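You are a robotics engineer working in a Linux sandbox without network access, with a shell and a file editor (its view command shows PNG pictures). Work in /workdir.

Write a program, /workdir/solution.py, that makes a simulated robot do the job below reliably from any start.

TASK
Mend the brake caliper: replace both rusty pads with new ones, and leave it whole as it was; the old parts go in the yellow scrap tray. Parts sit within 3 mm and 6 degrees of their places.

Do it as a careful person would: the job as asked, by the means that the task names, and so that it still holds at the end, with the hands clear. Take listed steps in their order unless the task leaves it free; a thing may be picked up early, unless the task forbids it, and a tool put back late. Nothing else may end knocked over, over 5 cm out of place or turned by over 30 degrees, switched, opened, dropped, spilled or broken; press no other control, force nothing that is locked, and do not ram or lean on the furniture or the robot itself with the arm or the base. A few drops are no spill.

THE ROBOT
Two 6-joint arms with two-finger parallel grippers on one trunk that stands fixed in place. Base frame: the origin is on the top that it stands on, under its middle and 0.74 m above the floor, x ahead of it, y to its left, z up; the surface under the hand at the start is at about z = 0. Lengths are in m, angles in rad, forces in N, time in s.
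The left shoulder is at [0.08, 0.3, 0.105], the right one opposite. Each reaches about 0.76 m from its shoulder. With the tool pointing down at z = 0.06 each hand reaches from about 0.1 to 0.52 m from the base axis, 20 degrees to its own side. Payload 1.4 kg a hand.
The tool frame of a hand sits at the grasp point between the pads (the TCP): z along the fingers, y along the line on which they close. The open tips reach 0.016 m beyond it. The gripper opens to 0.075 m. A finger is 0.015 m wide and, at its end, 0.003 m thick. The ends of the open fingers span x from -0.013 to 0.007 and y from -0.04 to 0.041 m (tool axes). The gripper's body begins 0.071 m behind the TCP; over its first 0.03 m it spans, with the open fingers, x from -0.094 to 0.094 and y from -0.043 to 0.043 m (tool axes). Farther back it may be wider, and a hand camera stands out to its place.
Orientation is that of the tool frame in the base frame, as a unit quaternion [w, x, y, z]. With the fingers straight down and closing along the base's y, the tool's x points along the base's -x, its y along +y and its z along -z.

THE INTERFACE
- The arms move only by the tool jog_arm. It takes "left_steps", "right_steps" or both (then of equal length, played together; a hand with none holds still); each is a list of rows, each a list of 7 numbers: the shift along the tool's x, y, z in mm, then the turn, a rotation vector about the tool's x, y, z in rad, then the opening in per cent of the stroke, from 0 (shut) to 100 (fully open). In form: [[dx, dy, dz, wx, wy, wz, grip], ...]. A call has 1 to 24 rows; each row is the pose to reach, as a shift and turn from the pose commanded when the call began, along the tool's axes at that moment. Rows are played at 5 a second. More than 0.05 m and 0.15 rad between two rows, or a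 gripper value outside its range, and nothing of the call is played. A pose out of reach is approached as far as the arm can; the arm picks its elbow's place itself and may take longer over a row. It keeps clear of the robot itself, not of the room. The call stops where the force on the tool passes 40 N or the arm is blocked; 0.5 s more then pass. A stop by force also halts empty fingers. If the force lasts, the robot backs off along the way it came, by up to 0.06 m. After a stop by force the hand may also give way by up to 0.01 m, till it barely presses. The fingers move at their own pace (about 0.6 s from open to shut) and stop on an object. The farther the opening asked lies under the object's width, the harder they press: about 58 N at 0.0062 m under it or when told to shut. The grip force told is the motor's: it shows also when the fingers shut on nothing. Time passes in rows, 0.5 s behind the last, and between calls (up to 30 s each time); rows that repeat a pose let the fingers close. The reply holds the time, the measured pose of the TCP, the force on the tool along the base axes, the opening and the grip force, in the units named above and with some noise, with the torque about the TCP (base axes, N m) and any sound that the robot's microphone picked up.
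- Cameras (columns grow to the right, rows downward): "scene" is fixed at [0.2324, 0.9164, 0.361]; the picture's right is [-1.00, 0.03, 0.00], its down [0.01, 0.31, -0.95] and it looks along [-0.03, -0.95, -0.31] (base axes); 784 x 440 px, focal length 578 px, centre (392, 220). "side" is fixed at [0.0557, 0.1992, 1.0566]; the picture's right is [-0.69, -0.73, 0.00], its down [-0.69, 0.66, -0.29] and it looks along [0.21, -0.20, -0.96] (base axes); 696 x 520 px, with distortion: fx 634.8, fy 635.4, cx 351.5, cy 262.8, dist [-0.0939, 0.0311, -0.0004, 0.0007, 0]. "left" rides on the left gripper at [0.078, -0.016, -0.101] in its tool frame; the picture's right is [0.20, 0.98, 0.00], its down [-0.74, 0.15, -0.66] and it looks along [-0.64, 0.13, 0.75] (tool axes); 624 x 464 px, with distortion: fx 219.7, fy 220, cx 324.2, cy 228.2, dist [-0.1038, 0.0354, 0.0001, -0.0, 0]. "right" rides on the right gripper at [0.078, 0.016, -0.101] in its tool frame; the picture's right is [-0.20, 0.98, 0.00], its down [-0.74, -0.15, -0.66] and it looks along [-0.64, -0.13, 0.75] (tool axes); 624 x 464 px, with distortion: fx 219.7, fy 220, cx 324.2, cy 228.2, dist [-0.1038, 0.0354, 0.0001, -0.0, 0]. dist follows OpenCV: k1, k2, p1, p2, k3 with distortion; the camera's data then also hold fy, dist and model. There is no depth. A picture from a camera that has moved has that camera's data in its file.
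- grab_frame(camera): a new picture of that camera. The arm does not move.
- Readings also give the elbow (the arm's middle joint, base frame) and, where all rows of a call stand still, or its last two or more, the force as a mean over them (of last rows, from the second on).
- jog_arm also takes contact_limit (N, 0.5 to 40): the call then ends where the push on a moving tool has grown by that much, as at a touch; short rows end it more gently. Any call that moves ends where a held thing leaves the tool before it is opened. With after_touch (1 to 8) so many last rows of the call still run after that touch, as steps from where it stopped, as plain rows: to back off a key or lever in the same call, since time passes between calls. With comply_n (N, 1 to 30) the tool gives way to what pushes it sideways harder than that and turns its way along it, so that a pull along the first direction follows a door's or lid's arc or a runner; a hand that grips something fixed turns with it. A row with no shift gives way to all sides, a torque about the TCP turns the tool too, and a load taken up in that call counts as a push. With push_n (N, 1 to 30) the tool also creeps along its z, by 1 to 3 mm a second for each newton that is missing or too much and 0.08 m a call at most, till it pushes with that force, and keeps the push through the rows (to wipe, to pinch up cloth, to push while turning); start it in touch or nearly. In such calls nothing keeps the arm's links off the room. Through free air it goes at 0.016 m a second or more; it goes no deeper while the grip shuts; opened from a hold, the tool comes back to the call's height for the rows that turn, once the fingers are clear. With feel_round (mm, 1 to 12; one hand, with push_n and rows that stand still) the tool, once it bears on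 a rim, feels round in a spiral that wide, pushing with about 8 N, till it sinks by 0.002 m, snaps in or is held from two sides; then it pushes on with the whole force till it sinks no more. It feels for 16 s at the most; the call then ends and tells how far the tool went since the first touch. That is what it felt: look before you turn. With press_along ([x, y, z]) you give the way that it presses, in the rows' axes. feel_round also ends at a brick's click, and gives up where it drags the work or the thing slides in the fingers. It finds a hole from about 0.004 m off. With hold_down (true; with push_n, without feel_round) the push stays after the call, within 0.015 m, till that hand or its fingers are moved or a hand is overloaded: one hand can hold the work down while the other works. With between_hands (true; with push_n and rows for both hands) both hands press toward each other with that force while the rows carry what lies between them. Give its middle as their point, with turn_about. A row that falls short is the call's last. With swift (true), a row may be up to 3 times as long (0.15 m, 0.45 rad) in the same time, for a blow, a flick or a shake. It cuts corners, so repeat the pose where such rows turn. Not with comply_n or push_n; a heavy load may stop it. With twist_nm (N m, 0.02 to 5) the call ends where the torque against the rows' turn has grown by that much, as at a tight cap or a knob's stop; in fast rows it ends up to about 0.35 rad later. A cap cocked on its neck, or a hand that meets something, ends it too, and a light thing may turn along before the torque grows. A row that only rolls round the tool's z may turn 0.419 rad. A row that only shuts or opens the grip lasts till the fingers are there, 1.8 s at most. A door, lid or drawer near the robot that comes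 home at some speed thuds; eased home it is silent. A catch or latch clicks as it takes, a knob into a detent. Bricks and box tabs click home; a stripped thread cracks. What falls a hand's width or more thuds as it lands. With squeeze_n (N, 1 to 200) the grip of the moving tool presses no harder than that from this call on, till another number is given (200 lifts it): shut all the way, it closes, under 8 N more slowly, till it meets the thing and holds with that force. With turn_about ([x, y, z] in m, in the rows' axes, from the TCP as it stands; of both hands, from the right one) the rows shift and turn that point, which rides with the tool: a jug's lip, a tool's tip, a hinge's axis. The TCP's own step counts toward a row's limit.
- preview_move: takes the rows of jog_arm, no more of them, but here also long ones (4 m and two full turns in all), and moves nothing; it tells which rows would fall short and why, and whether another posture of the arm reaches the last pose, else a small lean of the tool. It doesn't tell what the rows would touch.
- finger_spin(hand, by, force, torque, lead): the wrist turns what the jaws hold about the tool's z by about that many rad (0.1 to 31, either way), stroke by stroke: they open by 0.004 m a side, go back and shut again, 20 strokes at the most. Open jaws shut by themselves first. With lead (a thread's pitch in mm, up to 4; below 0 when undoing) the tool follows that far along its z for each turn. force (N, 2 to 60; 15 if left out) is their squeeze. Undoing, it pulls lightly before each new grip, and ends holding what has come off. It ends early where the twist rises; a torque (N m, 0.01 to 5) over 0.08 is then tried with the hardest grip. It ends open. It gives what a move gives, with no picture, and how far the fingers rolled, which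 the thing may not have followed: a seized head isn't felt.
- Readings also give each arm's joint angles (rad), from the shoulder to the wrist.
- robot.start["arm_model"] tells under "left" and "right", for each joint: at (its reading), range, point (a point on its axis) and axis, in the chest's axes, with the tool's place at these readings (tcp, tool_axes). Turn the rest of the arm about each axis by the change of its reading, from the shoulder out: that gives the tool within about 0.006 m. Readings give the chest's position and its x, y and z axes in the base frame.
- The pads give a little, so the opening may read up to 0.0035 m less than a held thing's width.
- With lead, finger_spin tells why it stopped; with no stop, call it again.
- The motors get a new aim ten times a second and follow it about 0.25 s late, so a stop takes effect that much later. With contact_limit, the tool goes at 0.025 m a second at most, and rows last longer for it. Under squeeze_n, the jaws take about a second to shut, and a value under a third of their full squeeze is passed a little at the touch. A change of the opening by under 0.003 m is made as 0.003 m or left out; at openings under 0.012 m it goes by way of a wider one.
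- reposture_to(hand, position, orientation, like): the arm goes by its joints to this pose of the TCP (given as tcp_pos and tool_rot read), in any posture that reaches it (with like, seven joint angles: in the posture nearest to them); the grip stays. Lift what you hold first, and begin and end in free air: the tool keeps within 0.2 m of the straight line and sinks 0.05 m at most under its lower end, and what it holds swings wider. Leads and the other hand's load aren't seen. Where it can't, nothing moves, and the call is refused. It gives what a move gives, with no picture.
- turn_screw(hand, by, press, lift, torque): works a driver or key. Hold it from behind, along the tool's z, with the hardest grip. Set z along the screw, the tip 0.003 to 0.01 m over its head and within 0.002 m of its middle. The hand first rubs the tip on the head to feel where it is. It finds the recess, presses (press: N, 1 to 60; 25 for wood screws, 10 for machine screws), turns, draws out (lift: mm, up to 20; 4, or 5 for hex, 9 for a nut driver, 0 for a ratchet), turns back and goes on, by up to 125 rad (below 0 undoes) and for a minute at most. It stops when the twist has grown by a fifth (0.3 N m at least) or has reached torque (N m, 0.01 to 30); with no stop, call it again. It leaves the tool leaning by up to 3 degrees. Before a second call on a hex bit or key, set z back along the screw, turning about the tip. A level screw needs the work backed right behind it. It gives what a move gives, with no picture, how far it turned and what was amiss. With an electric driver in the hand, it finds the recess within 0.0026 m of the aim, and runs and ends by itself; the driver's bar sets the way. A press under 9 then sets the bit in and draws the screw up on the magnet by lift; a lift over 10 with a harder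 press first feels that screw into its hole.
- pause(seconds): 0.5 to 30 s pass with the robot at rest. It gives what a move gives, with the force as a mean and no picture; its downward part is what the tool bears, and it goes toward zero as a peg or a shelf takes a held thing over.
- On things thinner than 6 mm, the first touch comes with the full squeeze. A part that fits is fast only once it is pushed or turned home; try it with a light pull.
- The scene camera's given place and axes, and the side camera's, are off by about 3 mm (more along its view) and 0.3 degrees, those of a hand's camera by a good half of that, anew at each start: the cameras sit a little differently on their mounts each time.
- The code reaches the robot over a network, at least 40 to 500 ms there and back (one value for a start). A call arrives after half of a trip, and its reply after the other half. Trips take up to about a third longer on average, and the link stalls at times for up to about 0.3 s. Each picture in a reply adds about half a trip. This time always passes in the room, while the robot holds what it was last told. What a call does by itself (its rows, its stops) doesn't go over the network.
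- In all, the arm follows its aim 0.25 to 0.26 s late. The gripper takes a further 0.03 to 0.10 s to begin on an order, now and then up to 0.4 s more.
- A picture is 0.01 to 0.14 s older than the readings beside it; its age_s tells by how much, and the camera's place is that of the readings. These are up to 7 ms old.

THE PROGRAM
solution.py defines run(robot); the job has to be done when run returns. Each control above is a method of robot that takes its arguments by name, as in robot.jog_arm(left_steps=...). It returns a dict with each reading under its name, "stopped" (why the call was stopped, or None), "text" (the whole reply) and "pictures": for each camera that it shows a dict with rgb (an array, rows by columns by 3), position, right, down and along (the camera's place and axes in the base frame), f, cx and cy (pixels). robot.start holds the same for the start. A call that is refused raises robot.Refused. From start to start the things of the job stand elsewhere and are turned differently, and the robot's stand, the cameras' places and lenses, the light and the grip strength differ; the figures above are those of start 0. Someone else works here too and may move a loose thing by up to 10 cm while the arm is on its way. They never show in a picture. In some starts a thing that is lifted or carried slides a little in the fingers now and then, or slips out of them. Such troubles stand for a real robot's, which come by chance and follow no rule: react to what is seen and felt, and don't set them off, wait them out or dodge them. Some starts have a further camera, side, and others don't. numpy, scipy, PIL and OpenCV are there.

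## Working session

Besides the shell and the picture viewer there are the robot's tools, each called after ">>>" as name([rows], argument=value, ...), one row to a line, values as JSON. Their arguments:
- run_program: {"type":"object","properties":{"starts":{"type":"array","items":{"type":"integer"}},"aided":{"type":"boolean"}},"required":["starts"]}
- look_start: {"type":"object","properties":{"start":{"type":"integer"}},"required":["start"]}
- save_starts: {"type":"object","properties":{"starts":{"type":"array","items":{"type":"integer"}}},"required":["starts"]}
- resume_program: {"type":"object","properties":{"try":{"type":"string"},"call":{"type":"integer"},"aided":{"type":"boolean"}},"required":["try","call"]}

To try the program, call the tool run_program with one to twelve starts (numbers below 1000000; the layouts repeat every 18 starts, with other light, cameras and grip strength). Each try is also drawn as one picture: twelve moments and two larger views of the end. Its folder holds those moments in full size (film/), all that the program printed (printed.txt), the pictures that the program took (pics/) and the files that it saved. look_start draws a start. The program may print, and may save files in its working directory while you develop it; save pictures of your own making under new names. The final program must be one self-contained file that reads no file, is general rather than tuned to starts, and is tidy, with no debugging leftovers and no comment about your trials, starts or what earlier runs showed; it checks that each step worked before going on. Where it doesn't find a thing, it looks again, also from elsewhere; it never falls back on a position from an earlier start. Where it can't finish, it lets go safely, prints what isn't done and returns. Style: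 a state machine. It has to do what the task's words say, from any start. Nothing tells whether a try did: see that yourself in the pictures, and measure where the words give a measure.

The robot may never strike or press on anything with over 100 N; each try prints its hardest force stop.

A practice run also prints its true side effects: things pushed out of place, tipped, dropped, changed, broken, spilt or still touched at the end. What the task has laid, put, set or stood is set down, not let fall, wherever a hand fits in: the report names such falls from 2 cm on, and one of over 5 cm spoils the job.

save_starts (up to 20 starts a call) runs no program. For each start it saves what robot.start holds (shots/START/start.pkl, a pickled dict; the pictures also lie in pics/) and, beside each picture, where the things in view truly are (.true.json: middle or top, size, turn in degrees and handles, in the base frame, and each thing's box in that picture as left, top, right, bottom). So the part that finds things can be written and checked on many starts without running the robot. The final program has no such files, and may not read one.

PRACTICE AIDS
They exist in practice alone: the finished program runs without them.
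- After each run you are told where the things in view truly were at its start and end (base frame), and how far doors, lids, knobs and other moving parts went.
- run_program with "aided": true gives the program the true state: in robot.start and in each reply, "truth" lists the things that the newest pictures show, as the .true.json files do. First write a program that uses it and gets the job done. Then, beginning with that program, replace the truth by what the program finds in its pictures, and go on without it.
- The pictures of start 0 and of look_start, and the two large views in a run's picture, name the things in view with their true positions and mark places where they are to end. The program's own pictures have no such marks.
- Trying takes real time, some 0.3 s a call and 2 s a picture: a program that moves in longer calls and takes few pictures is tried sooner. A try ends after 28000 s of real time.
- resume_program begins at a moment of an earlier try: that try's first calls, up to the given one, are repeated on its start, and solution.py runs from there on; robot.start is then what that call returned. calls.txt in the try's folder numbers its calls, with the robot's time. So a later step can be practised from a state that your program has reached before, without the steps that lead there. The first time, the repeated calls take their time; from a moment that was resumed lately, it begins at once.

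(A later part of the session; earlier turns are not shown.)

```bash
cd /workdir && cat mk.sh && wc -l src/*.py && cat src/a_geometry.py src/b_shapes.py
```

```text
cd /workdir
if [ "$1" = final ]; then cat src/[a-y]_*.py | grep -v '#D$' > solution.py; else cat src/[a-z]_*.py > solution.py; fi
python -m pyflakes solution.py 2>/dev/null; python -c "import ast;ast.parse(open('/workdir/solution.py').read())"
  103 src/a_geometry.py
  176 src/b_shapes.py
  251 src/c_vision.py
  280 src/d_arm.py
  304 src/e_world.py
  588 src/f_job.py
   38 src/z_debug.py
 1740 total
"""Replace both rusty pads of the brake caliper with the new ones.

The left hand draws the pins back until they hang in the near lugs, sets the spring
aside and lays the old pads in the tray. The right hand stands each new pad on the
table so that the left one can take it the right way round and lower it into the
caliper. Then the spring goes back and the pins are pressed home.

Every thing is found by fitting its shape to the pictures of the hand cameras; the same
fits tell how far each arm truly is from its readings. Lengths are in millimetres.
"""
import itertools
import re
from collections import namedtuple

import cv2
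import numpy as np
from scipy.spatial import ConvexHull
from scipy.spatial.transform import Rotation

# ----------------------------------------------------------------------------- poses


def rotation(vector):
    return cv2.Rodrigues(np.asarray(vector, float))[0]


def turn_of(matrix):
    return Rotation.from_matrix(matrix[:3, :3]).as_rotvec()


def nearest_rotation(columns):
    u, _, vt = np.linalg.svd(np.array(columns, float).T)
    return u @ vt


def pose(axes=np.eye(3), place=(0, 0, 0)):
    result = np.eye(4)
    result[:3, :3], result[:3, 3] = axes, place
    return result


def at(x=0., y=0., z=0., yaw=0., pitch=0., roll=0.):
    """The pose with this place and these angles in degrees."""
    return pose(Rotation.from_euler('ZYX', [yaw, pitch, roll], degrees=True).as_matrix(), (x, y, z))


def inverse(frame):
    return pose(frame[:3, :3].T, -frame[:3, :3].T @ frame[:3, 3])


def apply(frame, points):
    return np.asarray(points, float) @ frame[:3, :3].T + frame[:3, 3]


def offset(frame, origin):
    """Shift and rotation vector that lead from origin to frame."""
    return np.r_[frame[:3, 3] - origin[:3, 3], turn_of(frame @ inverse(origin))]


def nudged(frame, change):
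    """The frame shifted, and turned about its own origin, by an offset."""
    return pose(rotation(change[3:]) @ frame[:3, :3], frame[:3, 3] + change[:3])


def levers(frame, point):
    """How a shift along and a turn about a frame's axes move a point that rides with it."""
    axes = np.kron(np.eye(2), frame[:3, :3])
    axes[:3] += np.cross(axes[3:].T, point - frame[:3, 3]).T
    return axes


def in_radians(values):
    """Three lengths and three angles, the angles given in degrees."""
    return np.r_[values[:3], np.radians(values[3:])]


def distance(frame, other):
    return np.linalg.norm(frame[:3, 3] - other[:3, 3])


def angle(frame, other):
    return np.degrees(np.linalg.norm(offset(frame, other)[3:]))


def close_to(frame, other, scale=1):
    return distance(frame, other) < 12 * scale and angle(frame, other) < 4 * scale


def yaw_of(frame):
    return np.degrees(np.arctan2(frame[1, 0], frame[0, 0]))


def tool_at(point, heading, tilt, touch=(0, 0, 0)):
    """Tool pose with its point `touch` at `point`: fingers down, then tilted towards `heading`."""
    return at(*point, yaw=heading, pitch=180 - tilt) @ at(*-np.array(touch, float))


def raised(tool, length):
    """The tool moved up, as steeply as its fingers can slide past what is between them."""
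    up = np.array([0, 0, 1]) - tool[2, 1] * tool[:3, 1]
    return at(*length * up / np.linalg.norm(up)) @ tool


# ---------------------------------------------------------------------------- shapes

# Edges that border on the last two materials, the hand and steel that mirrors its surroundings, are not used.
RED, BLUE, YELLOW, RUST, STEEL, DARK, TABLE, LINING, WORN, HAND, MIRROR = range(11)
# For each material in this order: its redness, yellowness and log brightness, and their spreads.
COLOUR, SPREAD = np.array([
    [(.55, .05, -.5), (.17, .08, .6)], [(-.17, -.21, -.5), (.12, .08, .6)], [(.06, .45, -.3), (.07, .13, .6)],
    [(.24, .22, -.65), (.06, .08, .5)], [(0, .01, -.25), (.035, .04, .4)], [(0, .02, -1.3), (.04, .05, .6)],
    [(.10, .12, -.45), (.045, .05, .35)], [(.03, .06, -.7), (.04, .05, .6)], [(.12, .16, -1.6), (.08, .11, .4)],
    [(0, .02, -1.3), (.04, .05, .6)], [(0, .01, -.25), (.035, .04, .4)]], np.float32).swapaxes(0, 1)
SIGNS = (-1, 1)
AXES = {'x': [0, 1, 2], 'y': [1, 0, 2], 'z': [1, 2, 0]}


def block(x, y, z, chamfer=0.):
    """Corners of a box that spans these three ranges."""
    ranges = np.sort(np.array([x, y, z], float))
    return np.array([ranges[range(3), ends] + chamfer * (1 - 2 * np.array(ends)) * (np.arange(3) != keep)
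                     for ends in itertools.product((0, 1), repeat=3) for keep in range(3 if chamfer else 1)])


def prism(axis, span, outline):
    return np.array([[h, u, v] for h in span for u, v in outline], float)[:, AXES[axis]]


def lathe(axis, centre, profile, sides, phase=0.):
    turns = phase + np.arange(sides) * 2 * np.pi / sides
    return np.vstack([prism(axis, [h], centre + r * np.c_[np.cos(turns), np.sin(turns)]) for h, r in profile])


def placed(parts, frame):
    return [(apply(frame, corners), material) for corners, material in parts]


def caliper_parts():
    """Origin on the table under the middle; the pins run along x and are drawn towards -x."""
    parts = [(block((-75, 75), (-100, 100), (0, 8), 1.5), BLUE),
             (lathe('z', (31.9, -54), [(76, 4.6), (94.1, 4.6)], 10), DARK),
             (prism('x', (-5, 5), [(s * y, z) for s in SIGNS for y, z in ((35, 8), (35, 60), (12, 66))]), STEEL)]
    for s in SIGNS:
        parts += [(block((s * 22.2, s * 42), (-66, 66), (8, 76), 4), RED),
                  (block((-23, 23), (s * 35, s * 68), (30, 78), 4), RED),
                  (lathe('x', (0, 48), [(s * 39, 25), (s * 51.5, 25), (s * 56, 20.5)], 24), RED),
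                  (lathe('x', (s * 53.1, 57.2), [(-40, 6.8), (-48.7, 6.8)], 6), DARK)]
        for t in SIGNS:
            lug = [(t * 24 + u * y, z) for u in SIGNS for y, z in ((8, 70), (8, 91.8), (7.3, 93.6), (5.5, 94.3))]
            parts += [(prism('x', (s * 22.3, s * 42), lug), RED),
                      (lathe('z', (s * 65.2, t * 90.3), [(8, 6.9), (10.3, 6.9)], 12), STEEL),
                      (lathe('z', (s * 65.2, t * 90.3), [(8, 5.8), (14.1, 5.8)], 6), STEEL)]
    return parts


def pad_parts(paint, lining):
    """Origin at the foot of the back plate, the lining towards +x."""
    plate = [(s * y, z) for s in SIGNS for y, z in ((32, 0), (34, 2), (34, 62))]
    parts = [(prism('x', (0, 5), plate), paint)]
    for s in SIGNS:
        ear = [(s * y, z) for y, z in ((8, 61), (8, 62), (10, 66), (29.7, 66), (34, 61.8), (34, 61))]
        parts += [(prism('x', (0, 5), ear), paint), (block((3, 15), (s * 1.9, s * 30), (0, 42)), lining),
                  (lathe('x', (s * 24, 57.5), [(-.1, 3.7), (5.1, 3.7)], 8), DARK)]
    return parts


def pin_parts():
    """Origin at the end of the head, the shaft along +x."""
    return [(lathe('x', (0, 0), [(0, 6.2), (1, 7.2), (15.5, 7.2), (16.5, 6.2)], 6, np.pi / 6), YELLOW),
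            (lathe('x', (0, 0), [(16.5, 6.1), (17.7, 6.1)], 12), STEEL),
            (lathe('x', (0, 0), [(16.5, 2.1), (99, 2.1), (103, 1)], 12), STEEL)]


def spring_parts():
    """Origin under the middle, level with the feet of the wings; the bar runs along x."""
    wing = [(0, 12.5), (8.1, 12.5), (18, 1.5), (32.1, 1.5), (36.1, 5.2)]
    return [(block((-24.9, 24.9), (-7, 7), (12, 13)), STEEL)] + [
        (prism('x', (-9.9, 9.9), [(s * y, z - below) for y, z in stretch for below in (0, 1)]), material)
        for s in SIGNS for *stretch, material in zip(wing, wing[1:], (STEEL, STEEL, STEEL, MIRROR))]


def holder_parts():
    parts = [(block((-70, 70), (-45, 45), (0, 10), 1.5), DARK)]
    for slot, s in itertools.product((-35, 35), SIGNS):
        parts += [(block((slot + s * 8.1, slot + s * 13), (-39.3, 39.3), (3, 25)), DARK),
                  (block((slot - 9, slot + 9), (s * 35.7, s * 39.3), (3, 25)), DARK)]
    return parts


def tray_parts():
    parts = [(block((-77, 77), (-97, 97), (0, 4)), YELLOW)]
    for s in SIGNS:
        parts += [(block((s * 77, s * 80), (-97, 97), (0, 28)), YELLOW),
                  (block((-77, 77), (s * 97, s * 100), (0, 28)), YELLOW)]
    return parts


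def finger_parts(side, material):
    """One finger of the shut gripper, in the tool frame."""
    sections = [[(x, side * y, z) for x, outer in ((5.2, thick), (web, thin)) for y in (inner, outer)]
                for z, web, inner, thick, thin in ((16, -5.9, .4, 3.7, 3.7), (-3.8, -21.9, .3, 6, 3.6),
                                                   (-50, -65, 3.6, 23.4, 8), (-71, -94, 3.6, 23.4, 8))]
    return [(np.array(near + far), m) for near, far, m in zip(sections, sections[1:], (material, material, HAND))]


class Body:
    """A rigid shape of convex parts, with points along its edges for fitting it to pictures."""

    def __init__(self, parts, pitch=2.):
        self.parts = parts
        self.corners = np.vstack([corners for corners, _ in parts])
        self.materials = np.array([material for _, material in parts])
        self.middle = (self.corners.min(0) + self.corners.max(0)) / 2
        self.radius = np.linalg.norm(self.corners - self.middle, axis=1).max()
        planes, first, samples = [], [], []
        for corners, _ in parts:
            hull = ConvexHull(corners)
            normals = hull.equations[:, :3]
            first.append(len(planes))
            planes += list(np.unique(hull.equations.round(4), axis=0))
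            for face, (triangle, neighbours) in enumerate(zip(hull.simplices, hull.neighbors)):
                for opposite, other in enumerate(neighbours):
                    if other > face and normals[face] @ normals[other] < .9995:
                        a, b = corners[np.delete(triangle, opposite)]
                        length = np.linalg.norm(b - a)
                        count = int(length / pitch + .5)
                        samples += [(a + (b - a) * (k + .5) / count, (b - a) / length, normals[face], normals[other])
                                    for k in range(count)]
        self.planes, self.first = np.array(planes, np.float32), np.array(first)
        self.points, self.directions, self.normals_a, self.normals_b = np.array(samples).transpose(1, 0, 2)

    def skin(self, count):
        """Points strewn evenly over the outside, with their normals and materials."""
        hulls = [(corners, ConvexHull(corners), material) for corners, material in self.parts]
        triangles = np.vstack([corners[hull.simplices] for corners, hull, _ in hulls])
        faces = np.vstack([np.c_[hull.equations[:, :3], np.full(hull.nsimplex, m)] for _, hull, m in hulls])
        areas = np.linalg.norm(np.cross(*(triangles[:, 1:] - triangles[:, :1]).swapaxes(0, 1)), axis=1).cumsum()
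        picks = np.searchsorted(areas, (np.arange(count) + .5) / count * areas[-1])
        weights = np.random.default_rng(0).dirichlet(np.ones(3), count)
        points, normals = np.einsum('nk,nkj->nj', weights, triangles[picks]), faces[picks, :3]
        heights = self.planes[:, :3] @ (points + .05 * normals).T + self.planes[:, 3:]
        outside = (np.maximum.reduceat(heights, self.first) > 0).all(0)
        return points[outside], normals[outside], faces[picks, 3][outside].astype(int)

    def cast(self, frame, rays):
        """Depth, material and face number where the camera's rays meet the body standing at frame."""
        depth, material, face = np.full(len(rays), np.inf), np.full(len(rays), -1), np.full(len(rays), -1)
        centre = apply(frame, self.middle)
        near = np.flatnonzero(centre @ centre - (rays @ centre) ** 2 / (rays ** 2).sum(1) < self.radius ** 2)
        if len(near):
            eye = inverse(frame)[:3, 3].astype(np.float32)
            slope = self.planes[:, :3] @ (rays[near] @ frame[:3, :3]).T.astype(np.float32)
            slope[slope == 0] = 1e-9
            crossing = -(self.planes[:, :3] @ eye + self.planes[:, 3])[:, None] / slope
            inward = np.where(slope < 0, crossing, -np.inf)
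            enter = np.maximum.reduceat(inward, self.first)
            leave = np.minimum.reduceat(np.where(slope > 0, crossing, np.inf), self.first)
            enter[(enter > leave) | (enter <= 0)] = np.inf
            nearest = enter.min(0)
            hit = np.isfinite(nearest)
            depth[near] = nearest
            material[near] = np.where(hit, self.materials[enter.argmin(0)], -1)
            face[near] = np.where(hit, (inward == nearest).argmax(0), -1)
        return depth, material, face


CALIPER, HOLDER, TRAY = Body(caliper_parts(), 3), Body(holder_parts(), 3), Body(tray_parts(), 4)
OLD_PAD, NEW_PAD = Body(pad_parts(RUST, WORN)), Body(pad_parts(BLUE, LINING))
PIN, SPRING = Body(pin_parts(), 1.5), Body(spring_parts(), 1.5)
FINGERS = {side: Body(finger_parts(side, HAND), 20) for side in SIGNS}
PALM = Body([(block((-94, 30), (-60, 60), (-130, -74)), HAND)], 20)

# Where the parts belong, in the frame of the caliper or the holder.
PAD_SEATS = {-1: at(-21.5, 0, 30), 1: at(21.5, 0, 30, yaw=180)}
PIN_SEATS = {side: at(-59.7, side * 24, 87.5) for side in SIGNS}
SPRING_SEAT = at(z=81)
HOLDER_SEATS = {side: at(side * 35 - 7.5, 0, 10) for side in SIGNS}
```

```bash
cd /workdir && cat src/c_vision.py
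```

```text
# ---------------------------------------------------------------------------- vision
# Poses are in the camera's frame here; a scene is a list of (body, pose).

Fit = namedtuple('Fit', 'pose quality count information')
OWN_FACES = 10000
WOOD = (.085, .12)    # redness and yellowness of the table in an untinted picture


class View:
    """A picture with its lens and the colour features of its pixels, less the camera's tint."""

    def __init__(self, picture, tint=(0, 0)):
        self.image = picture['rgb'].astype(np.float32) / 255
        self.size = np.array(self.image.shape[1::-1])
        self.lens = np.array([[picture['f'], 0, picture['cx'] - .5],
                              [0, picture.get('fy', picture['f']), picture['cy'] - .5], [0, 0, 1]])
        self.distortion = np.array(picture.get('dist', np.zeros(5)), float)
        soft = cv2.GaussianBlur(self.image, (0, 0), .6) + .03
        r, g, b = cv2.split(soft)
        self.features = np.dstack([(r - g) / (r + g), (g - b) / (g + b), np.log(soft.max(2))]) - np.float32([*tint, 0])
        like = np.dstack([np.exp(-.5 * (((self.features - colour) / spread) ** 2).sum(2)) / spread.prod() ** .5
                          for colour, spread in zip(COLOUR, SPREAD)])
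        self.classes = like / (like.max(2, keepdims=True) + .05)

    def tint(self):
        """The tint that is left in the picture, going by the table's wood."""
        wood = self.features[(np.abs(self.features - COLOUR[TABLE]) < 2.5 * SPREAD[TABLE]).all(2)]
        return np.clip(np.median(wood, 0)[:2] - WOOD, -.05, .05) if len(wood) > self.size.prod() / 5 else 0

    def project(self, points):
        x = points[..., :2] / np.maximum(points[..., 2:], 1)
        r2 = np.minimum((x ** 2).sum(-1, keepdims=True), 6)
        k1, k2, p1, p2, k3 = self.distortion
        x = (x * (1 + r2 * (k1 + r2 * (k2 + r2 * k3)))
             + 2 * x[..., :1] * x[..., 1:] * [p1, p2] + (r2 + 2 * x ** 2) * [p2, p1])
        return x * self.lens.diagonal()[:2] + self.lens[:2, 2]

    def rays(self, pixels):
        x = cv2.undistortPointsIter(np.asarray(pixels, float).reshape(-1, 1, 2), self.lens, self.distortion,
                                    None, None, (cv2.TERM_CRITERIA_COUNT, 20, 0)).reshape(-1, 2)
        return np.c_[x, np.ones(len(x))]

    def shows(self, pixels, margin=3):
        return ((pixels > margin) & (pixels < self.size - 1 - margin)).all(-1)

    def likeness(self, points, materials):
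        """How well the picture shows these materials at the points (any leading axes), from 0 to 1."""
        pixels = self.project(points)
        column, row = np.moveaxis(np.clip(pixels + .5, 0, self.size - 1).astype(int), -1, 0)
        weights = np.bincount(materials)[materials] ** -.5
        return np.where(self.shows(pixels, 0), self.classes[row, column, materials], .3) @ weights / weights.sum()


def cast(scene, rays):
    """Depth, material and face number of what each ray meets first."""
    depth, material, face = np.full(len(rays), np.inf), np.full(len(rays), TABLE), np.full(len(rays), -1)
    for number, (body, frame) in enumerate(scene):
        d, m, f = body.cast(frame, rays)
        nearer = d < depth
        depth[nearer], material[nearer], face[nearer] = d[nearer], m[nearer], f[nearer] + OWN_FACES * number
    return depth, material, face


def visible_edges(view, body, frame, others):
    """The body's edge points in sight, their pixels and normals, and the materials on either side."""
    scene = [(body, frame)] + others
    points, sight = apply(frame, body.points), body.points - inverse(frame)[:3, 3]
    front_a, front_b = (body.normals_a * sight).sum(1) < 0, (body.normals_b * sight).sum(1) < 0
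    sharp = (body.normals_a * body.normals_b).sum(1) < .88
    pixels = view.project(points)
    keep = np.flatnonzero(((front_a != front_b) | (front_a & sharp)) & view.shows(pixels) & (points[:, 2] > 20))
    keep = keep[cast(scene, points[keep] / points[keep, 2:])[0] > points[keep, 2] - .4]
    if len(keep) < 10:
        return None
    pixels = pixels[keep]
    tangents = view.project(points[keep] + .1 * body.directions[keep] @ frame[:3, :3].T) - pixels
    normals = tangents[:, ::-1] * [1, -1] / (np.linalg.norm(tangents, axis=1, keepdims=True) + 1e-12)
    _, material, face = cast(scene, view.rays(np.vstack([pixels - 1.5 * normals, pixels + 1.5 * normals])))
    material, face = material.reshape(2, -1).T, face.reshape(2, -1).T
    real = (face[:, 0] != face[:, 1]) & (material < HAND).all(1)
    return (body.points[keep][real], pixels[real], normals[real], material[real]) if real.sum() >= 10 else None


def find_steps(view, pixels, normals, materials, reach):
    """Per edge point: the way along its normal to the step in colour, its strength, and if two materials meet."""
    ways = np.arange(-reach - 1, reach + 1.01, .5)
    lines = pixels[:, None] + ways[:, None] * normals[:, None]
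    grids = [(lines + side * normals[:, None, ::-1] * [1, -1]).astype(np.float32) for side in (-1, 0, 1)]
    features, colours = (sum(cv2.remap(image, grid, None, cv2.INTER_LINEAR, borderMode=cv2.BORDER_REPLICATE)
                             for grid in grids) / 3 for image in (view.features, view.image))
    ways = ways[2:-2]
    size = np.linalg.norm(colours[:, 3:-1] - colours[:, 1:-3], axis=2)
    scale = np.array([1, 1, .25])
    wanted = (COLOUR[materials[:, 1]] - COLOUR[materials[:, 0]]) * scale
    contrast = np.linalg.norm(wanted, axis=1, keepdims=True)
    agreement = np.einsum('nkc,nc->nk', (features[:, 4:] - features[:, :-4]) * scale, wanted / (contrast + 1e-9))
    distinct = contrast > .15
    score = np.where(distinct, np.sqrt(np.maximum(agreement, 0) * size), size / 2)
    rows = np.arange(len(pixels))
    best = (score * np.exp(-.5 * (ways / (.9 * reach)) ** 2)).argmax(1)
    for climb in (True, True, False):
        best = np.clip(best, 1, len(ways) - 2)
        before, peak, after = around = np.stack([size[rows, best + k] for k in (-1, 0, 1)])
        if climb:
            best += around.argmax(0) - 1
    way = ways[best] + .25 * np.clip((after - before) / np.maximum(2 * peak - before - after, 1e-6), -1, 1)
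    strength = np.clip((score[rows, best] - .015) / .06, 0, 1) * (peak >= np.maximum(before, after))
    return way, strength, distinct[:, 0]


def centred_offset(body, frame, origin):
    """The offset between two poses of a body, taken at its middle."""
    return offset(frame @ at(*body.middle), origin @ at(*body.middle))


def fit(view, body, frame, others, expected, covariance, reaches=(8, 5, 3, 2, 2)):
    """Move a body from frame until its edges lie on the picture's, held near `expected` by the covariance."""
    prior = np.linalg.inv(covariance)
    for reach in reaches:
        edges = visible_edges(view, body, frame, others)
        if edges is None:
            return Fit(frame, 0., 0, np.zeros((6, 6)))
        local, pixels, normals, materials = edges
        way, strength, distinct = find_steps(view, pixels, normals, materials, reach)
        strength = strength * np.where(distinct, 1, .5 if reach <= 3 else 0)
        goals = pixels + way[:, None] * normals
        for step in range(4):
            points, centre = apply(frame, local), apply(frame, body.middle)
            pixels = view.project(points)
            misses = ((goals - pixels) * normals).sum(1)
            slopes = np.stack([((view.project(points + .01 * axis) - pixels) * normals).sum(1) / .01
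                               for axis in np.eye(3)], 1)
            slopes = np.hstack([slopes, np.cross(points - centre, slopes)])
            tolerance = max(.5, .4 * reach / (1 + step))
            weighted = slopes.T * strength / (1 + (misses / tolerance) ** 2) ** 2 / (4 * tolerance) ** 2
            information = weighted @ slopes
            change = np.linalg.solve(information + prior,
                                     weighted @ misses - prior @ centred_offset(body, frame, expected))
            frame = nudged(frame @ at(*body.middle), change) @ at(*-body.middle)
    matched = (np.abs(misses) < 1) & (strength > .2)
    return Fit(frame, matched[distinct].sum() / max(distinct.sum(), 10), matched.sum(), information)


def template(view, body, frame, others, rim=True, samples=500):
    """Points and materials of the body's surface in sight, and of a rim of its background."""
    corners = view.project(apply(frame, body.corners))
    border = .12 * np.ptp(corners, axis=0)
    low, high = np.maximum(corners.min(0) - border, 0), np.minimum(corners.max(0) + border, view.size - 1)
    if (high - low).min() < 4:
        return None
    pitch = max(1., np.sqrt((high - low).prod() / samples))
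    columns, rows = np.meshgrid(np.arange(low[0], high[0], pitch), np.arange(low[1], high[1], pitch))
    rays = view.rays(np.c_[columns.ravel(), rows.ravel()])
    depth, material, face = cast([(body, frame)] + others, rays)
    own = (face >= 0) & (face < OWN_FACES)
    if own.sum() < 15:
        return None
    grown = cv2.dilate(own.reshape(rows.shape).astype(np.uint8), np.ones((5, 5))).ravel() > 0
    around = grown & (face < 0) & rim
    depth[around] = np.median(depth[own])
    keep = own | around
    return rays[keep] * depth[keep, None], material[keep]


def search(view, body, guesses, shifts, others, rim=True):
    """Each guess with the shift that matches the picture's colours best, as (likeness, pose), best first."""
    found = []
    for guess in guesses:
        pattern = template(view, body, guess, others, rim)
        if pattern is not None:
            scores = view.likeness(pattern[0] + shifts[:, None], pattern[1])
            found.append((scores.max(), at(*shifts[scores.argmax()]) @ guess))
    return sorted(found, key=lambda entry: -entry[0])


class Fall:
    """Finds a part that has fallen and may rest any way round, on the table or on other things.

    Its poses are in the base frame. Each counts by how much better it explains the picture than the known scene does.
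    """

    def __init__(self, view, camera, body, others):
        self.view, self.camera, self.body = view, camera, body
        self.points, self.normals, self.materials = body.skin(600)
        self.random = np.random.default_rng(0)
        columns, rows = np.meshgrid(*(np.arange(.5, size, 2) for size in view.size))
        self.depth, behind = (cv2.resize(layer.reshape(rows.shape).astype(np.float32), tuple(view.size), None, 0, 0, 0)
                              for layer in cast(others, view.rays(np.dstack([columns, rows])))[:2])
        known = np.take_along_axis(view.classes, behind.astype(int)[..., None], 2)
        self.gain = (view.classes - known) / (view.classes + known + .2)
        above = inverse(at(z=9000, roll=180)) @ camera
        x, y = np.mgrid[0:600:2, -500:500:2]
        supports = [(other, above @ frame) for other, frame in others if HAND not in other.materials]
        drops = cast(supports, np.dstack([x, -y, 0 * x + 9000]).reshape(-1, 3) / 9000)[0]
        self.relief = cv2.erode(9000 - drops.clip(max=9000).reshape(x.shape), np.ones((3, 3)))

    def ground(self, points):
        """Height of the known things under these points, less their outermost 2 mm."""
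        cells = np.clip((points[..., :2] + (1, 501)) / 2, 0, np.array(self.relief.shape) - 1).astype(int)
        return self.relief[cells[..., 0], cells[..., 1]]

    def in_line(self, spot):
        """The places on the way from a spot on the table to the camera where the part would find support."""
        start = np.array([*spot, self.body.middle[2]])
        sight = self.camera[:3, 3] - start
        line = start + np.arange(5 - start[2], 130 - start[2], 4)[:, None] * sight / sight[2]
        return line[line[:, 2] < self.ground(line[:, None] + grid(12, 4)).max(1) + self.body.middle[2] + 8, :2]

    def drop(self, frames):
        """Lower the part from these poses until it touches; returns how much of the picture each explains."""
        points = self.points @ frames[:, :3, :3].swapaxes(1, 2) + frames[:, None, :3, 3]
        frames[:, 2, 3] += (self.ground(points) - points[..., 2]).max(1)
        seen = (inverse(self.camera) @ frames).swapaxes(1, 2)
        points = self.points @ seen[:, :3, :3] + seen[:, 3:, :3]
        size = -((self.normals @ seen[:, :3, :3]) * points).sum(2) / (points ** 2).sum(2) ** 1.5
        pixels = self.view.project(points)
        column, row = np.moveaxis(np.clip(pixels + .5, 0, self.view.size - 1).astype(int), -1, 0)
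        shown = self.view.shows(pixels, 0) & (size > 0) & (points[..., 2] < self.depth[row, column] + 4)
        return (size * shown * self.gain[row, column, self.materials]).sum(1)

    def shaken(self, frames, shift, turn):
        """The poses, each moved at random about the part's middle."""
        frames = frames @ at(*self.body.middle)
        turns, shifts = self.random.normal(size=(2, len(frames), 3))
        frames[:, :3, :3] = Rotation.from_rotvec(turns * np.radians(turn)).as_matrix() @ frames[:, :3, :3]
        frames[:, :3, 3] += shifts * shift
        return frames @ at(*-self.body.middle)

    def poses(self, places, rests):
        """Distinct poses near these places that explain some of the picture, best first."""
        frames = self.random.choice([at(yaw=yaw) @ rest for yaw in range(0, 360, 10) for rest in rests], 2500)
        frames[:, :2, 3] += self.random.choice(places, len(frames))
        frames = np.vstack([self.shaken(frames, self.body.radius / 5, turn) for turn in (10, 35)])
        frames = frames[np.argsort(-self.drop(frames))[:64]]
        for scale in np.geomspace(1, .15, 10):
            trials = np.stack([frames] + [self.shaken(frames, 5 * scale, 9 * scale) for _ in range(15)], 1)
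            scores = self.drop(trials.reshape(-1, 4, 4)).reshape(len(frames), -1)
            frames = trials[np.arange(len(frames)), scores.argmax(1)]
        found = []
        for score, frame in sorted(zip(scores.max(1), frames), key=lambda entry: -entry[0]):
            if score > 0 and all(angle(frame, other) > 25 or distance(frame, other) > 25 for other in found):
                found.append(frame)
        return found


def grid(span, pitch):
    """Level shifts within a square."""
    steps = np.arange(-(span // pitch), span // pitch + 1) * pitch
    return np.array([[x, y, 0.] for x in steps for y in steps])
```

```bash
cd /workdir && cat src/d_arm.py
```

```text
# ------------------------------------------------------------------------------ arms

STROKE = 75.
CRUISE, CARRY = 135, 175    # heights of the tool on its way when it is empty and when it carries something
JOINT_STIFFNESS = np.array([130, 130, 130, 12.5, 12.5, 12.5]) * 1000  # N mm per rad


class Trouble(Exception):
    """A step did not work."""


def short_row(reply):
    """The last of the rows that the robot's reply names as out of reach, or 0."""
    return max(map(int, re.findall(r'(\d+) \(row ', reply['text'])), default=0)


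class Belief:
    """Kalman filter over all that is estimated. Each subject has six numbers and a method to correct them."""

    def __init__(self):
        self.slots, self.covariance = {}, np.zeros((0, 0))

    def loosen(self, subject, keep, spreads):
        """Keep this share of what is known about a subject, and add fresh doubt."""
        if subject not in self.slots:
            self.slots[subject] = slice(len(self.covariance), len(self.covariance) + 6)
            self.covariance = np.pad(self.covariance, (0, 6))
        slot = self.slots[subject]
        self.covariance[slot] *= np.reshape(keep, (-1, 1))
        self.covariance[:, slot] *= keep
        self.covariance[slot, slot] += np.diag(spreads ** 2)

    def predict(self, dependence):
        """Covariance of a pose that depends on these subjects, and the gain that traces a change back to them."""
        slopes = np.zeros((6, len(self.covariance)))
        for subject, matrix in dependence.items():
            slopes[:, self.slots[subject]] = matrix
        covariance = slopes @ self.covariance @ slopes.T
        return covariance, np.linalg.solve(covariance, slopes @ self.covariance).T

    def correct(self, change):
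        for subject, slot in self.slots.items():
            subject.correct(change[slot])

    def sharpen(self, covariance, gain, information):
        self.covariance -= gain @ (covariance - np.linalg.inv(np.linalg.inv(covariance) + information)) @ gain.T
        self.covariance = (self.covariance + self.covariance.T) / 2


class JointOffsets:
    """By how much the joints truly stand off their readings."""

    def __init__(self, belief, degrees):
        self.angles, self.spreads = np.zeros(6), np.radians(degrees)
        belief.loosen(self, 0, self.spreads)

    def correct(self, change):
        self.angles += change


class Arm:
    """One arm. Its goals and its `pose` are true poses: the joint offsets are allowed for."""

    def __init__(self, robot, side, belief):
        self.robot, self.side, self.belief = robot, side, belief
        model, chest = robot.start['arm_model'][side], np.array(robot.start['chest position'])
        self.used = np.flatnonzero(np.linalg.norm(model['axis'], axis=1) > .5)
        self.rest, self.limits = np.array(model['at'])[self.used], np.array(model['range'])[self.used]
        self.pivots = (np.array(model['point'])[self.used] + chest) * 1000
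        self.axes = np.array([model['axis'][k] / np.linalg.norm(model['axis'][k]) for k in self.used])
        self.rest_tool = pose(nearest_rotation(model['tool_axes']), (np.array(model['tcp']) + chest) * 1000)
        self.wrist = apply(inverse(self.rest_tool), self.pivots[5]
                           + self.axes[5] * (self.axes[5] @ (self.pivots[4] - self.pivots[5])))
        self.sign = sign = 1 if side == 'left' else -1
        self.mount = pose(nearest_rotation([[.2025 * sign, .9793, 0], [-.7388, .1525 * sign, -.6564],
                                            [-.6428, .1332 * sign, .7544]]), (77.7, -16 * sign, -101.4))
        self.away = tool_at((200, 490 * sign, 170), 55 * sign, 20)
        self.lasting, self.play = JointOffsets(belief, [1.5, 1.5, 1.5, 2, 2, 3.5]), JointOffsets(belief, [.3] * 6)
        self.read(robot.start)
        self.command, self.opening, self.trim = self.reading, self.width, np.zeros(6)
        self.joints_at_look, self.tint = self.joints, np.zeros(2)
        self.load = None    # the opening at which it has gripped something

    def read(self, reply):
        w, x, y, z = reply[self.side + '_tool_rot']
        self.reading = pose(Rotation.from_quat([x, y, z, w]).as_matrix(),
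                            np.array(reply[self.side + '_tcp_pos']) * 1000)
        self.joints = np.array(reply[self.side + '_joint angles'])[self.used]
        self.width = reply[self.side + '_grip_width'] * 1000
        self.heard = str(reply.get('heard') or '')
        self.reply = reply  #D

    @property
    def offsets(self):
        return self.lasting.angles + self.play.angles

    @property
    def pose(self):
        return self.chain(self.joints + self.offsets)[0] @ inverse(self.chain(self.joints)[0]) @ self.reading

    @property
    def camera(self):
        return self.pose @ self.mount

    def chain(self, joints):
        """The tool's pose, and each joint's pivot and axis."""
        frame, pivots, axes = np.eye(4), [], []
        for pivot, axis, change in zip(self.pivots, self.axes, joints - self.rest):
            pivots.append(apply(frame, pivot))
            axes.append(frame[:3, :3] @ axis)
            turned = rotation(axis * change)
            frame = frame @ pose(turned, pivot - turned @ pivot)
        return frame @ self.rest_tool, np.array(pivots), np.array(axes)

    def jacobian(self, joints, point):
        _, pivots, axes = self.chain(joints)
        return np.vstack([np.cross(axes, point - pivots).T, axes.T])

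    def posture(self, tools):
        """Joint angles, but for a constant, that bring the tool to one or many poses, or as near as it gets."""
        def in_plane(points):
            return np.hypot(*(points - self.pivots[0]).T[:2]) - 1j * points.T[2]

        wrist = tools[..., :3, :3] @ self.wrist + tools[..., :3, 3]
        yaw = np.arctan2(*(wrist - self.pivots[0]).T[1::-1])
        x, y, z = (tools[..., 0, :3] + 1j * tools[..., 1, :3]).T * np.exp(-1j * yaw)
        pitch = np.arctan2(-tools[..., 2, 2], z.real)
        shoulder, elbow, knuckle = in_plane(self.pivots[1:4])
        upper, fore = abs(elbow - shoulder), abs(knuckle - elbow)
        rest_wrist = in_plane(apply(self.rest_tool, self.wrist))
        rest_pitch = np.angle(in_plane(self.pivots[5]) - rest_wrist)
        span = in_plane(wrist) - (rest_wrist - knuckle) * np.exp(1j * (pitch - rest_pitch)) - shoulder
        cosine = (abs(span) ** 2 - upper ** 2 - fore ** 2) / (2 * upper * fore)
        bend = np.arccos(cosine.clip(-1, .97))
        lift = np.angle(span) - np.arctan2(fore * np.sin(bend), upper + fore * np.cos(bend))
        return np.stack([-self.sign * yaw, lift, bend, pitch - lift - bend,
                         self.sign * np.arcsin(z.imag), -self.sign * np.arctan2(x.imag, y.imag)], -1)

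    def solve(self, tools):
        """True joint angles for one or many tool poses."""
        return self.rest + self.posture(tools) - self.posture(self.rest_tool)

    def margin(self, tools):
        """Degrees left at these poses to the nearest joint limit, or to a nearly straight elbow."""
        joints = self.solve(tools) - self.offsets
        gaps = np.minimum(joints - self.limits[:, 0], self.limits[:, 1] - joints).min(-1)
        return np.degrees(np.minimum(gaps, joints[..., 2] - .8))

    def wrist_motors(self, tools):
        """Middles of the two motors above the hand, which do not roll with the tool."""
        wrist = tools[:, :3, :3] @ self.wrist + tools[:, :3, 3]
        across = np.cross((0, 0, 1), wrist - self.pivots[0])
        outward = np.cross(tools[:, :3, 2], across)
        ways = np.stack([outward, np.cross(outward, across)], 1)
        return wrist[:, None] + 68 * ways / np.linalg.norm(ways, axis=2, keepdims=True)

    def give(self, direction):
        """Millimetres that the tool gives way for each newton along this direction."""
        arms = direction @ self.jacobian(self.joints, self.reading[:3, 3])[:3]
        return (arms ** 2 / JOINT_STIFFNESS).sum()

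    def aim(self, goal, force=(0, 0, 0), leeway=.005):
        """The pose to command so that the tool comes to rest at the goal while it presses with this force.

        Where a joint is at its limit, the tool leans but keeps its place.
        """
        low, high = (self.limits + (leeway, -leeway)).T + self.offsets
        asked = goal
        for _ in range(5):
            joints = self.solve(asked).clip(low, high)
            asked = at(*(goal - self.chain(joints)[0])[:3, 3]) @ asked
        wind_up = np.asarray(force) @ self.jacobian(joints, goal[:3, 3])[:3] / JOINT_STIFFNESS
        return self.chain((joints + wind_up).clip(low, high) - self.offsets)[0]

    def rows(self, targets):
        """The rows for these poses; their turns run on past half a turn without a jump."""
        rows, turn = [], np.zeros(3)
        for step in inverse(self.command) @ np.array(targets):
            short = turn_of(step)
            long = short * (1 - 2 * np.pi / max(np.linalg.norm(short), 1e-9))
            turn = short if np.linalg.norm(short - turn) <= np.linalg.norm(long - turn) else long
            rows.append([*step[:3, 3].tolist(), *turn.tolist(), float(np.clip(self.opening / STROKE * 100, 0, 100))])
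        return {self.side + '_steps': rows}

    def send(self, targets, step=30., turn=.12, **options):
        """Command these poses one after the other, along straight lines, as far as the arm can follow."""
        path, last = [], self.command
        for target in targets:
            way = offset(target, last)
            count = int(max(np.linalg.norm(way[:3]) / step, np.linalg.norm(way[3:]) / turn)) + 1
            path += [nudged(last, way * k / count) for k in range(1, count)] + [target]
            last = target
        for stretch in (path[first:first + 22] for first in range(0, len(path), 22)):
            lead = inverse(self.reading) @ self.command
            reply = self.robot.jog_arm(**self.rows(stretch), **options)
            self.read(reply)
            short = short_row(reply) == len(stretch) or short_row(reply) and not close_to(self.reading, stretch[-1])
            self.command = self.reading if reply['stopped'] else self.reading @ lead if short else stretch[-1]
            if self.load and (self.width < .8 * self.load - 1 or 'left the tool' in str(reply['stopped'])):
                self.load, self.opening = None, self.load + 14
                raise Trouble(f'something slipped out of the {self.side} hand')
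            if reply['stopped']:
                raise Trouble(f'the {self.side} hand was stopped: {reply["stopped"]}')
            if short:
                break

    def glide(self, *goals, force=(0, 0, 0)):
        """Go slowly and straight through goals nearby."""
        self.send([nudged(self.aim(goal, force), self.trim) for goal in goals], 12., .06)

    def settle(self, goal, within=.5, tries=3):
        """In free air, work off what the soft joints fall short of the goal."""
        for _ in range(tries):
            miss = offset(goal, self.pose)
            if np.abs(miss[:3]).max() < within and np.abs(miss[3:]).max() < .01 * within + .002:
                break
            wanted = offset(self.command, self.aim(goal)) + .7 * miss
            self.trim = np.clip(wanted, [-8] * 3 + [-.04] * 3, [8] * 3 + [.04] * 3)
            self.glide(goal)

    def route(self, goal, height):
        """Commands that lead up to a height, across, and down to the goal."""
        start, end = (at(z=max(0, height - frame[2, 3])) @ frame for frame in (self.pose, goal))
        first, last = self.solve(start), self.solve(end)
        count = int(max(distance(start, end) / 28, np.abs(last - first).max() / .1)) + 1
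        across = [pose(self.chain(first + (last - first) * k)[0][:3, :3], (start + (end - start) * k)[:3, 3])
                  for k in np.linspace(0, 1, count + 1)]
        down = [at(z=z) @ goal for z in np.linspace(distance(end, goal), 0, int(distance(end, goal) / 30) + 2)[1:]]
        return [self.aim(frame, leeway=.05) for frame in across] + [self.aim(frame) for frame in down]

    def reaches(self, goal, height):
        """Whether a goal is within reach, and the robot's own body leaves the way to it free."""
        if self.margin(goal) < -2:
            return False
        route = self.route(goal, height)
        reply = self.robot.preview_move(**self.rows(route[:-6:len(route) // 18 + 1] + route[-6:]))
        log('preview', self.side, goal[:3, 3].round(), len(route), reply['text'][:150]) if 'fall short' in reply['text'] else 0  #D
        return short_row(reply) <= 1

    def travel(self, goal, height=CRUISE):
        self.trim = np.zeros(6)
        for scale in (1, 3):
            route = self.route(goal, height)
            self.send(route, 32., .14)
            if close_to(self.reading, route[-1], scale):
                return
            log('RESYNC', self.side, offset(self.reading, route[-1]))  #D
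            self.command = self.reading
        raise Trouble(f'the {self.side} hand does not get where it is to go')

    def set_opening(self, opening, **options):
        self.opening = opening
        self.send([self.command] * 3, **options)

    def look(self):
        """A new picture. The joints' play is the less certain the farther they have turned since the last one."""
        keep = .9 * np.exp(-np.abs(self.joints - self.joints_at_look) / .15)
        self.play.angles *= keep
        self.belief.loosen(self.play, keep, np.sqrt(1 - keep ** 2) * self.play.spreads)
        self.joints_at_look = self.joints
        return View(self.robot.grab_frame(camera=self.side)['pictures'][self.side], self.tint)

    def own_parts(self):
        """The hand as its own camera sees it."""
        tool = inverse(self.mount)
        return [(FINGERS[side], tool @ at(y=side * self.width / 2)) for side in SIGNS] + [(PALM, tool)]

    def calibrate(self, view):
        """Find the camera's tint, and where it sits on the hand from the outline of the open fingers."""
        self.tint += view.tint()
        jaws = Body(sum((placed(finger_parts(side, DARK), at(y=side * self.width / 2)) for side in SIGNS), []), 1.5)
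        tool = inverse(self.mount)
        covariance = np.diag(in_radians((4, 4, 4, .1, .1, .1)) ** 2)
        result = fit(view, jaws, tool, [(PALM, tool)], tool, covariance, (8, 6, 4, 3, 2, 2, 2))
        log('calibrate', self.side, result.quality, offset(inverse(result.pose), self.mount)[:3])  #D
        if result.quality > .4:
            self.mount = inverse(result.pose)
        return result.quality > .4
```

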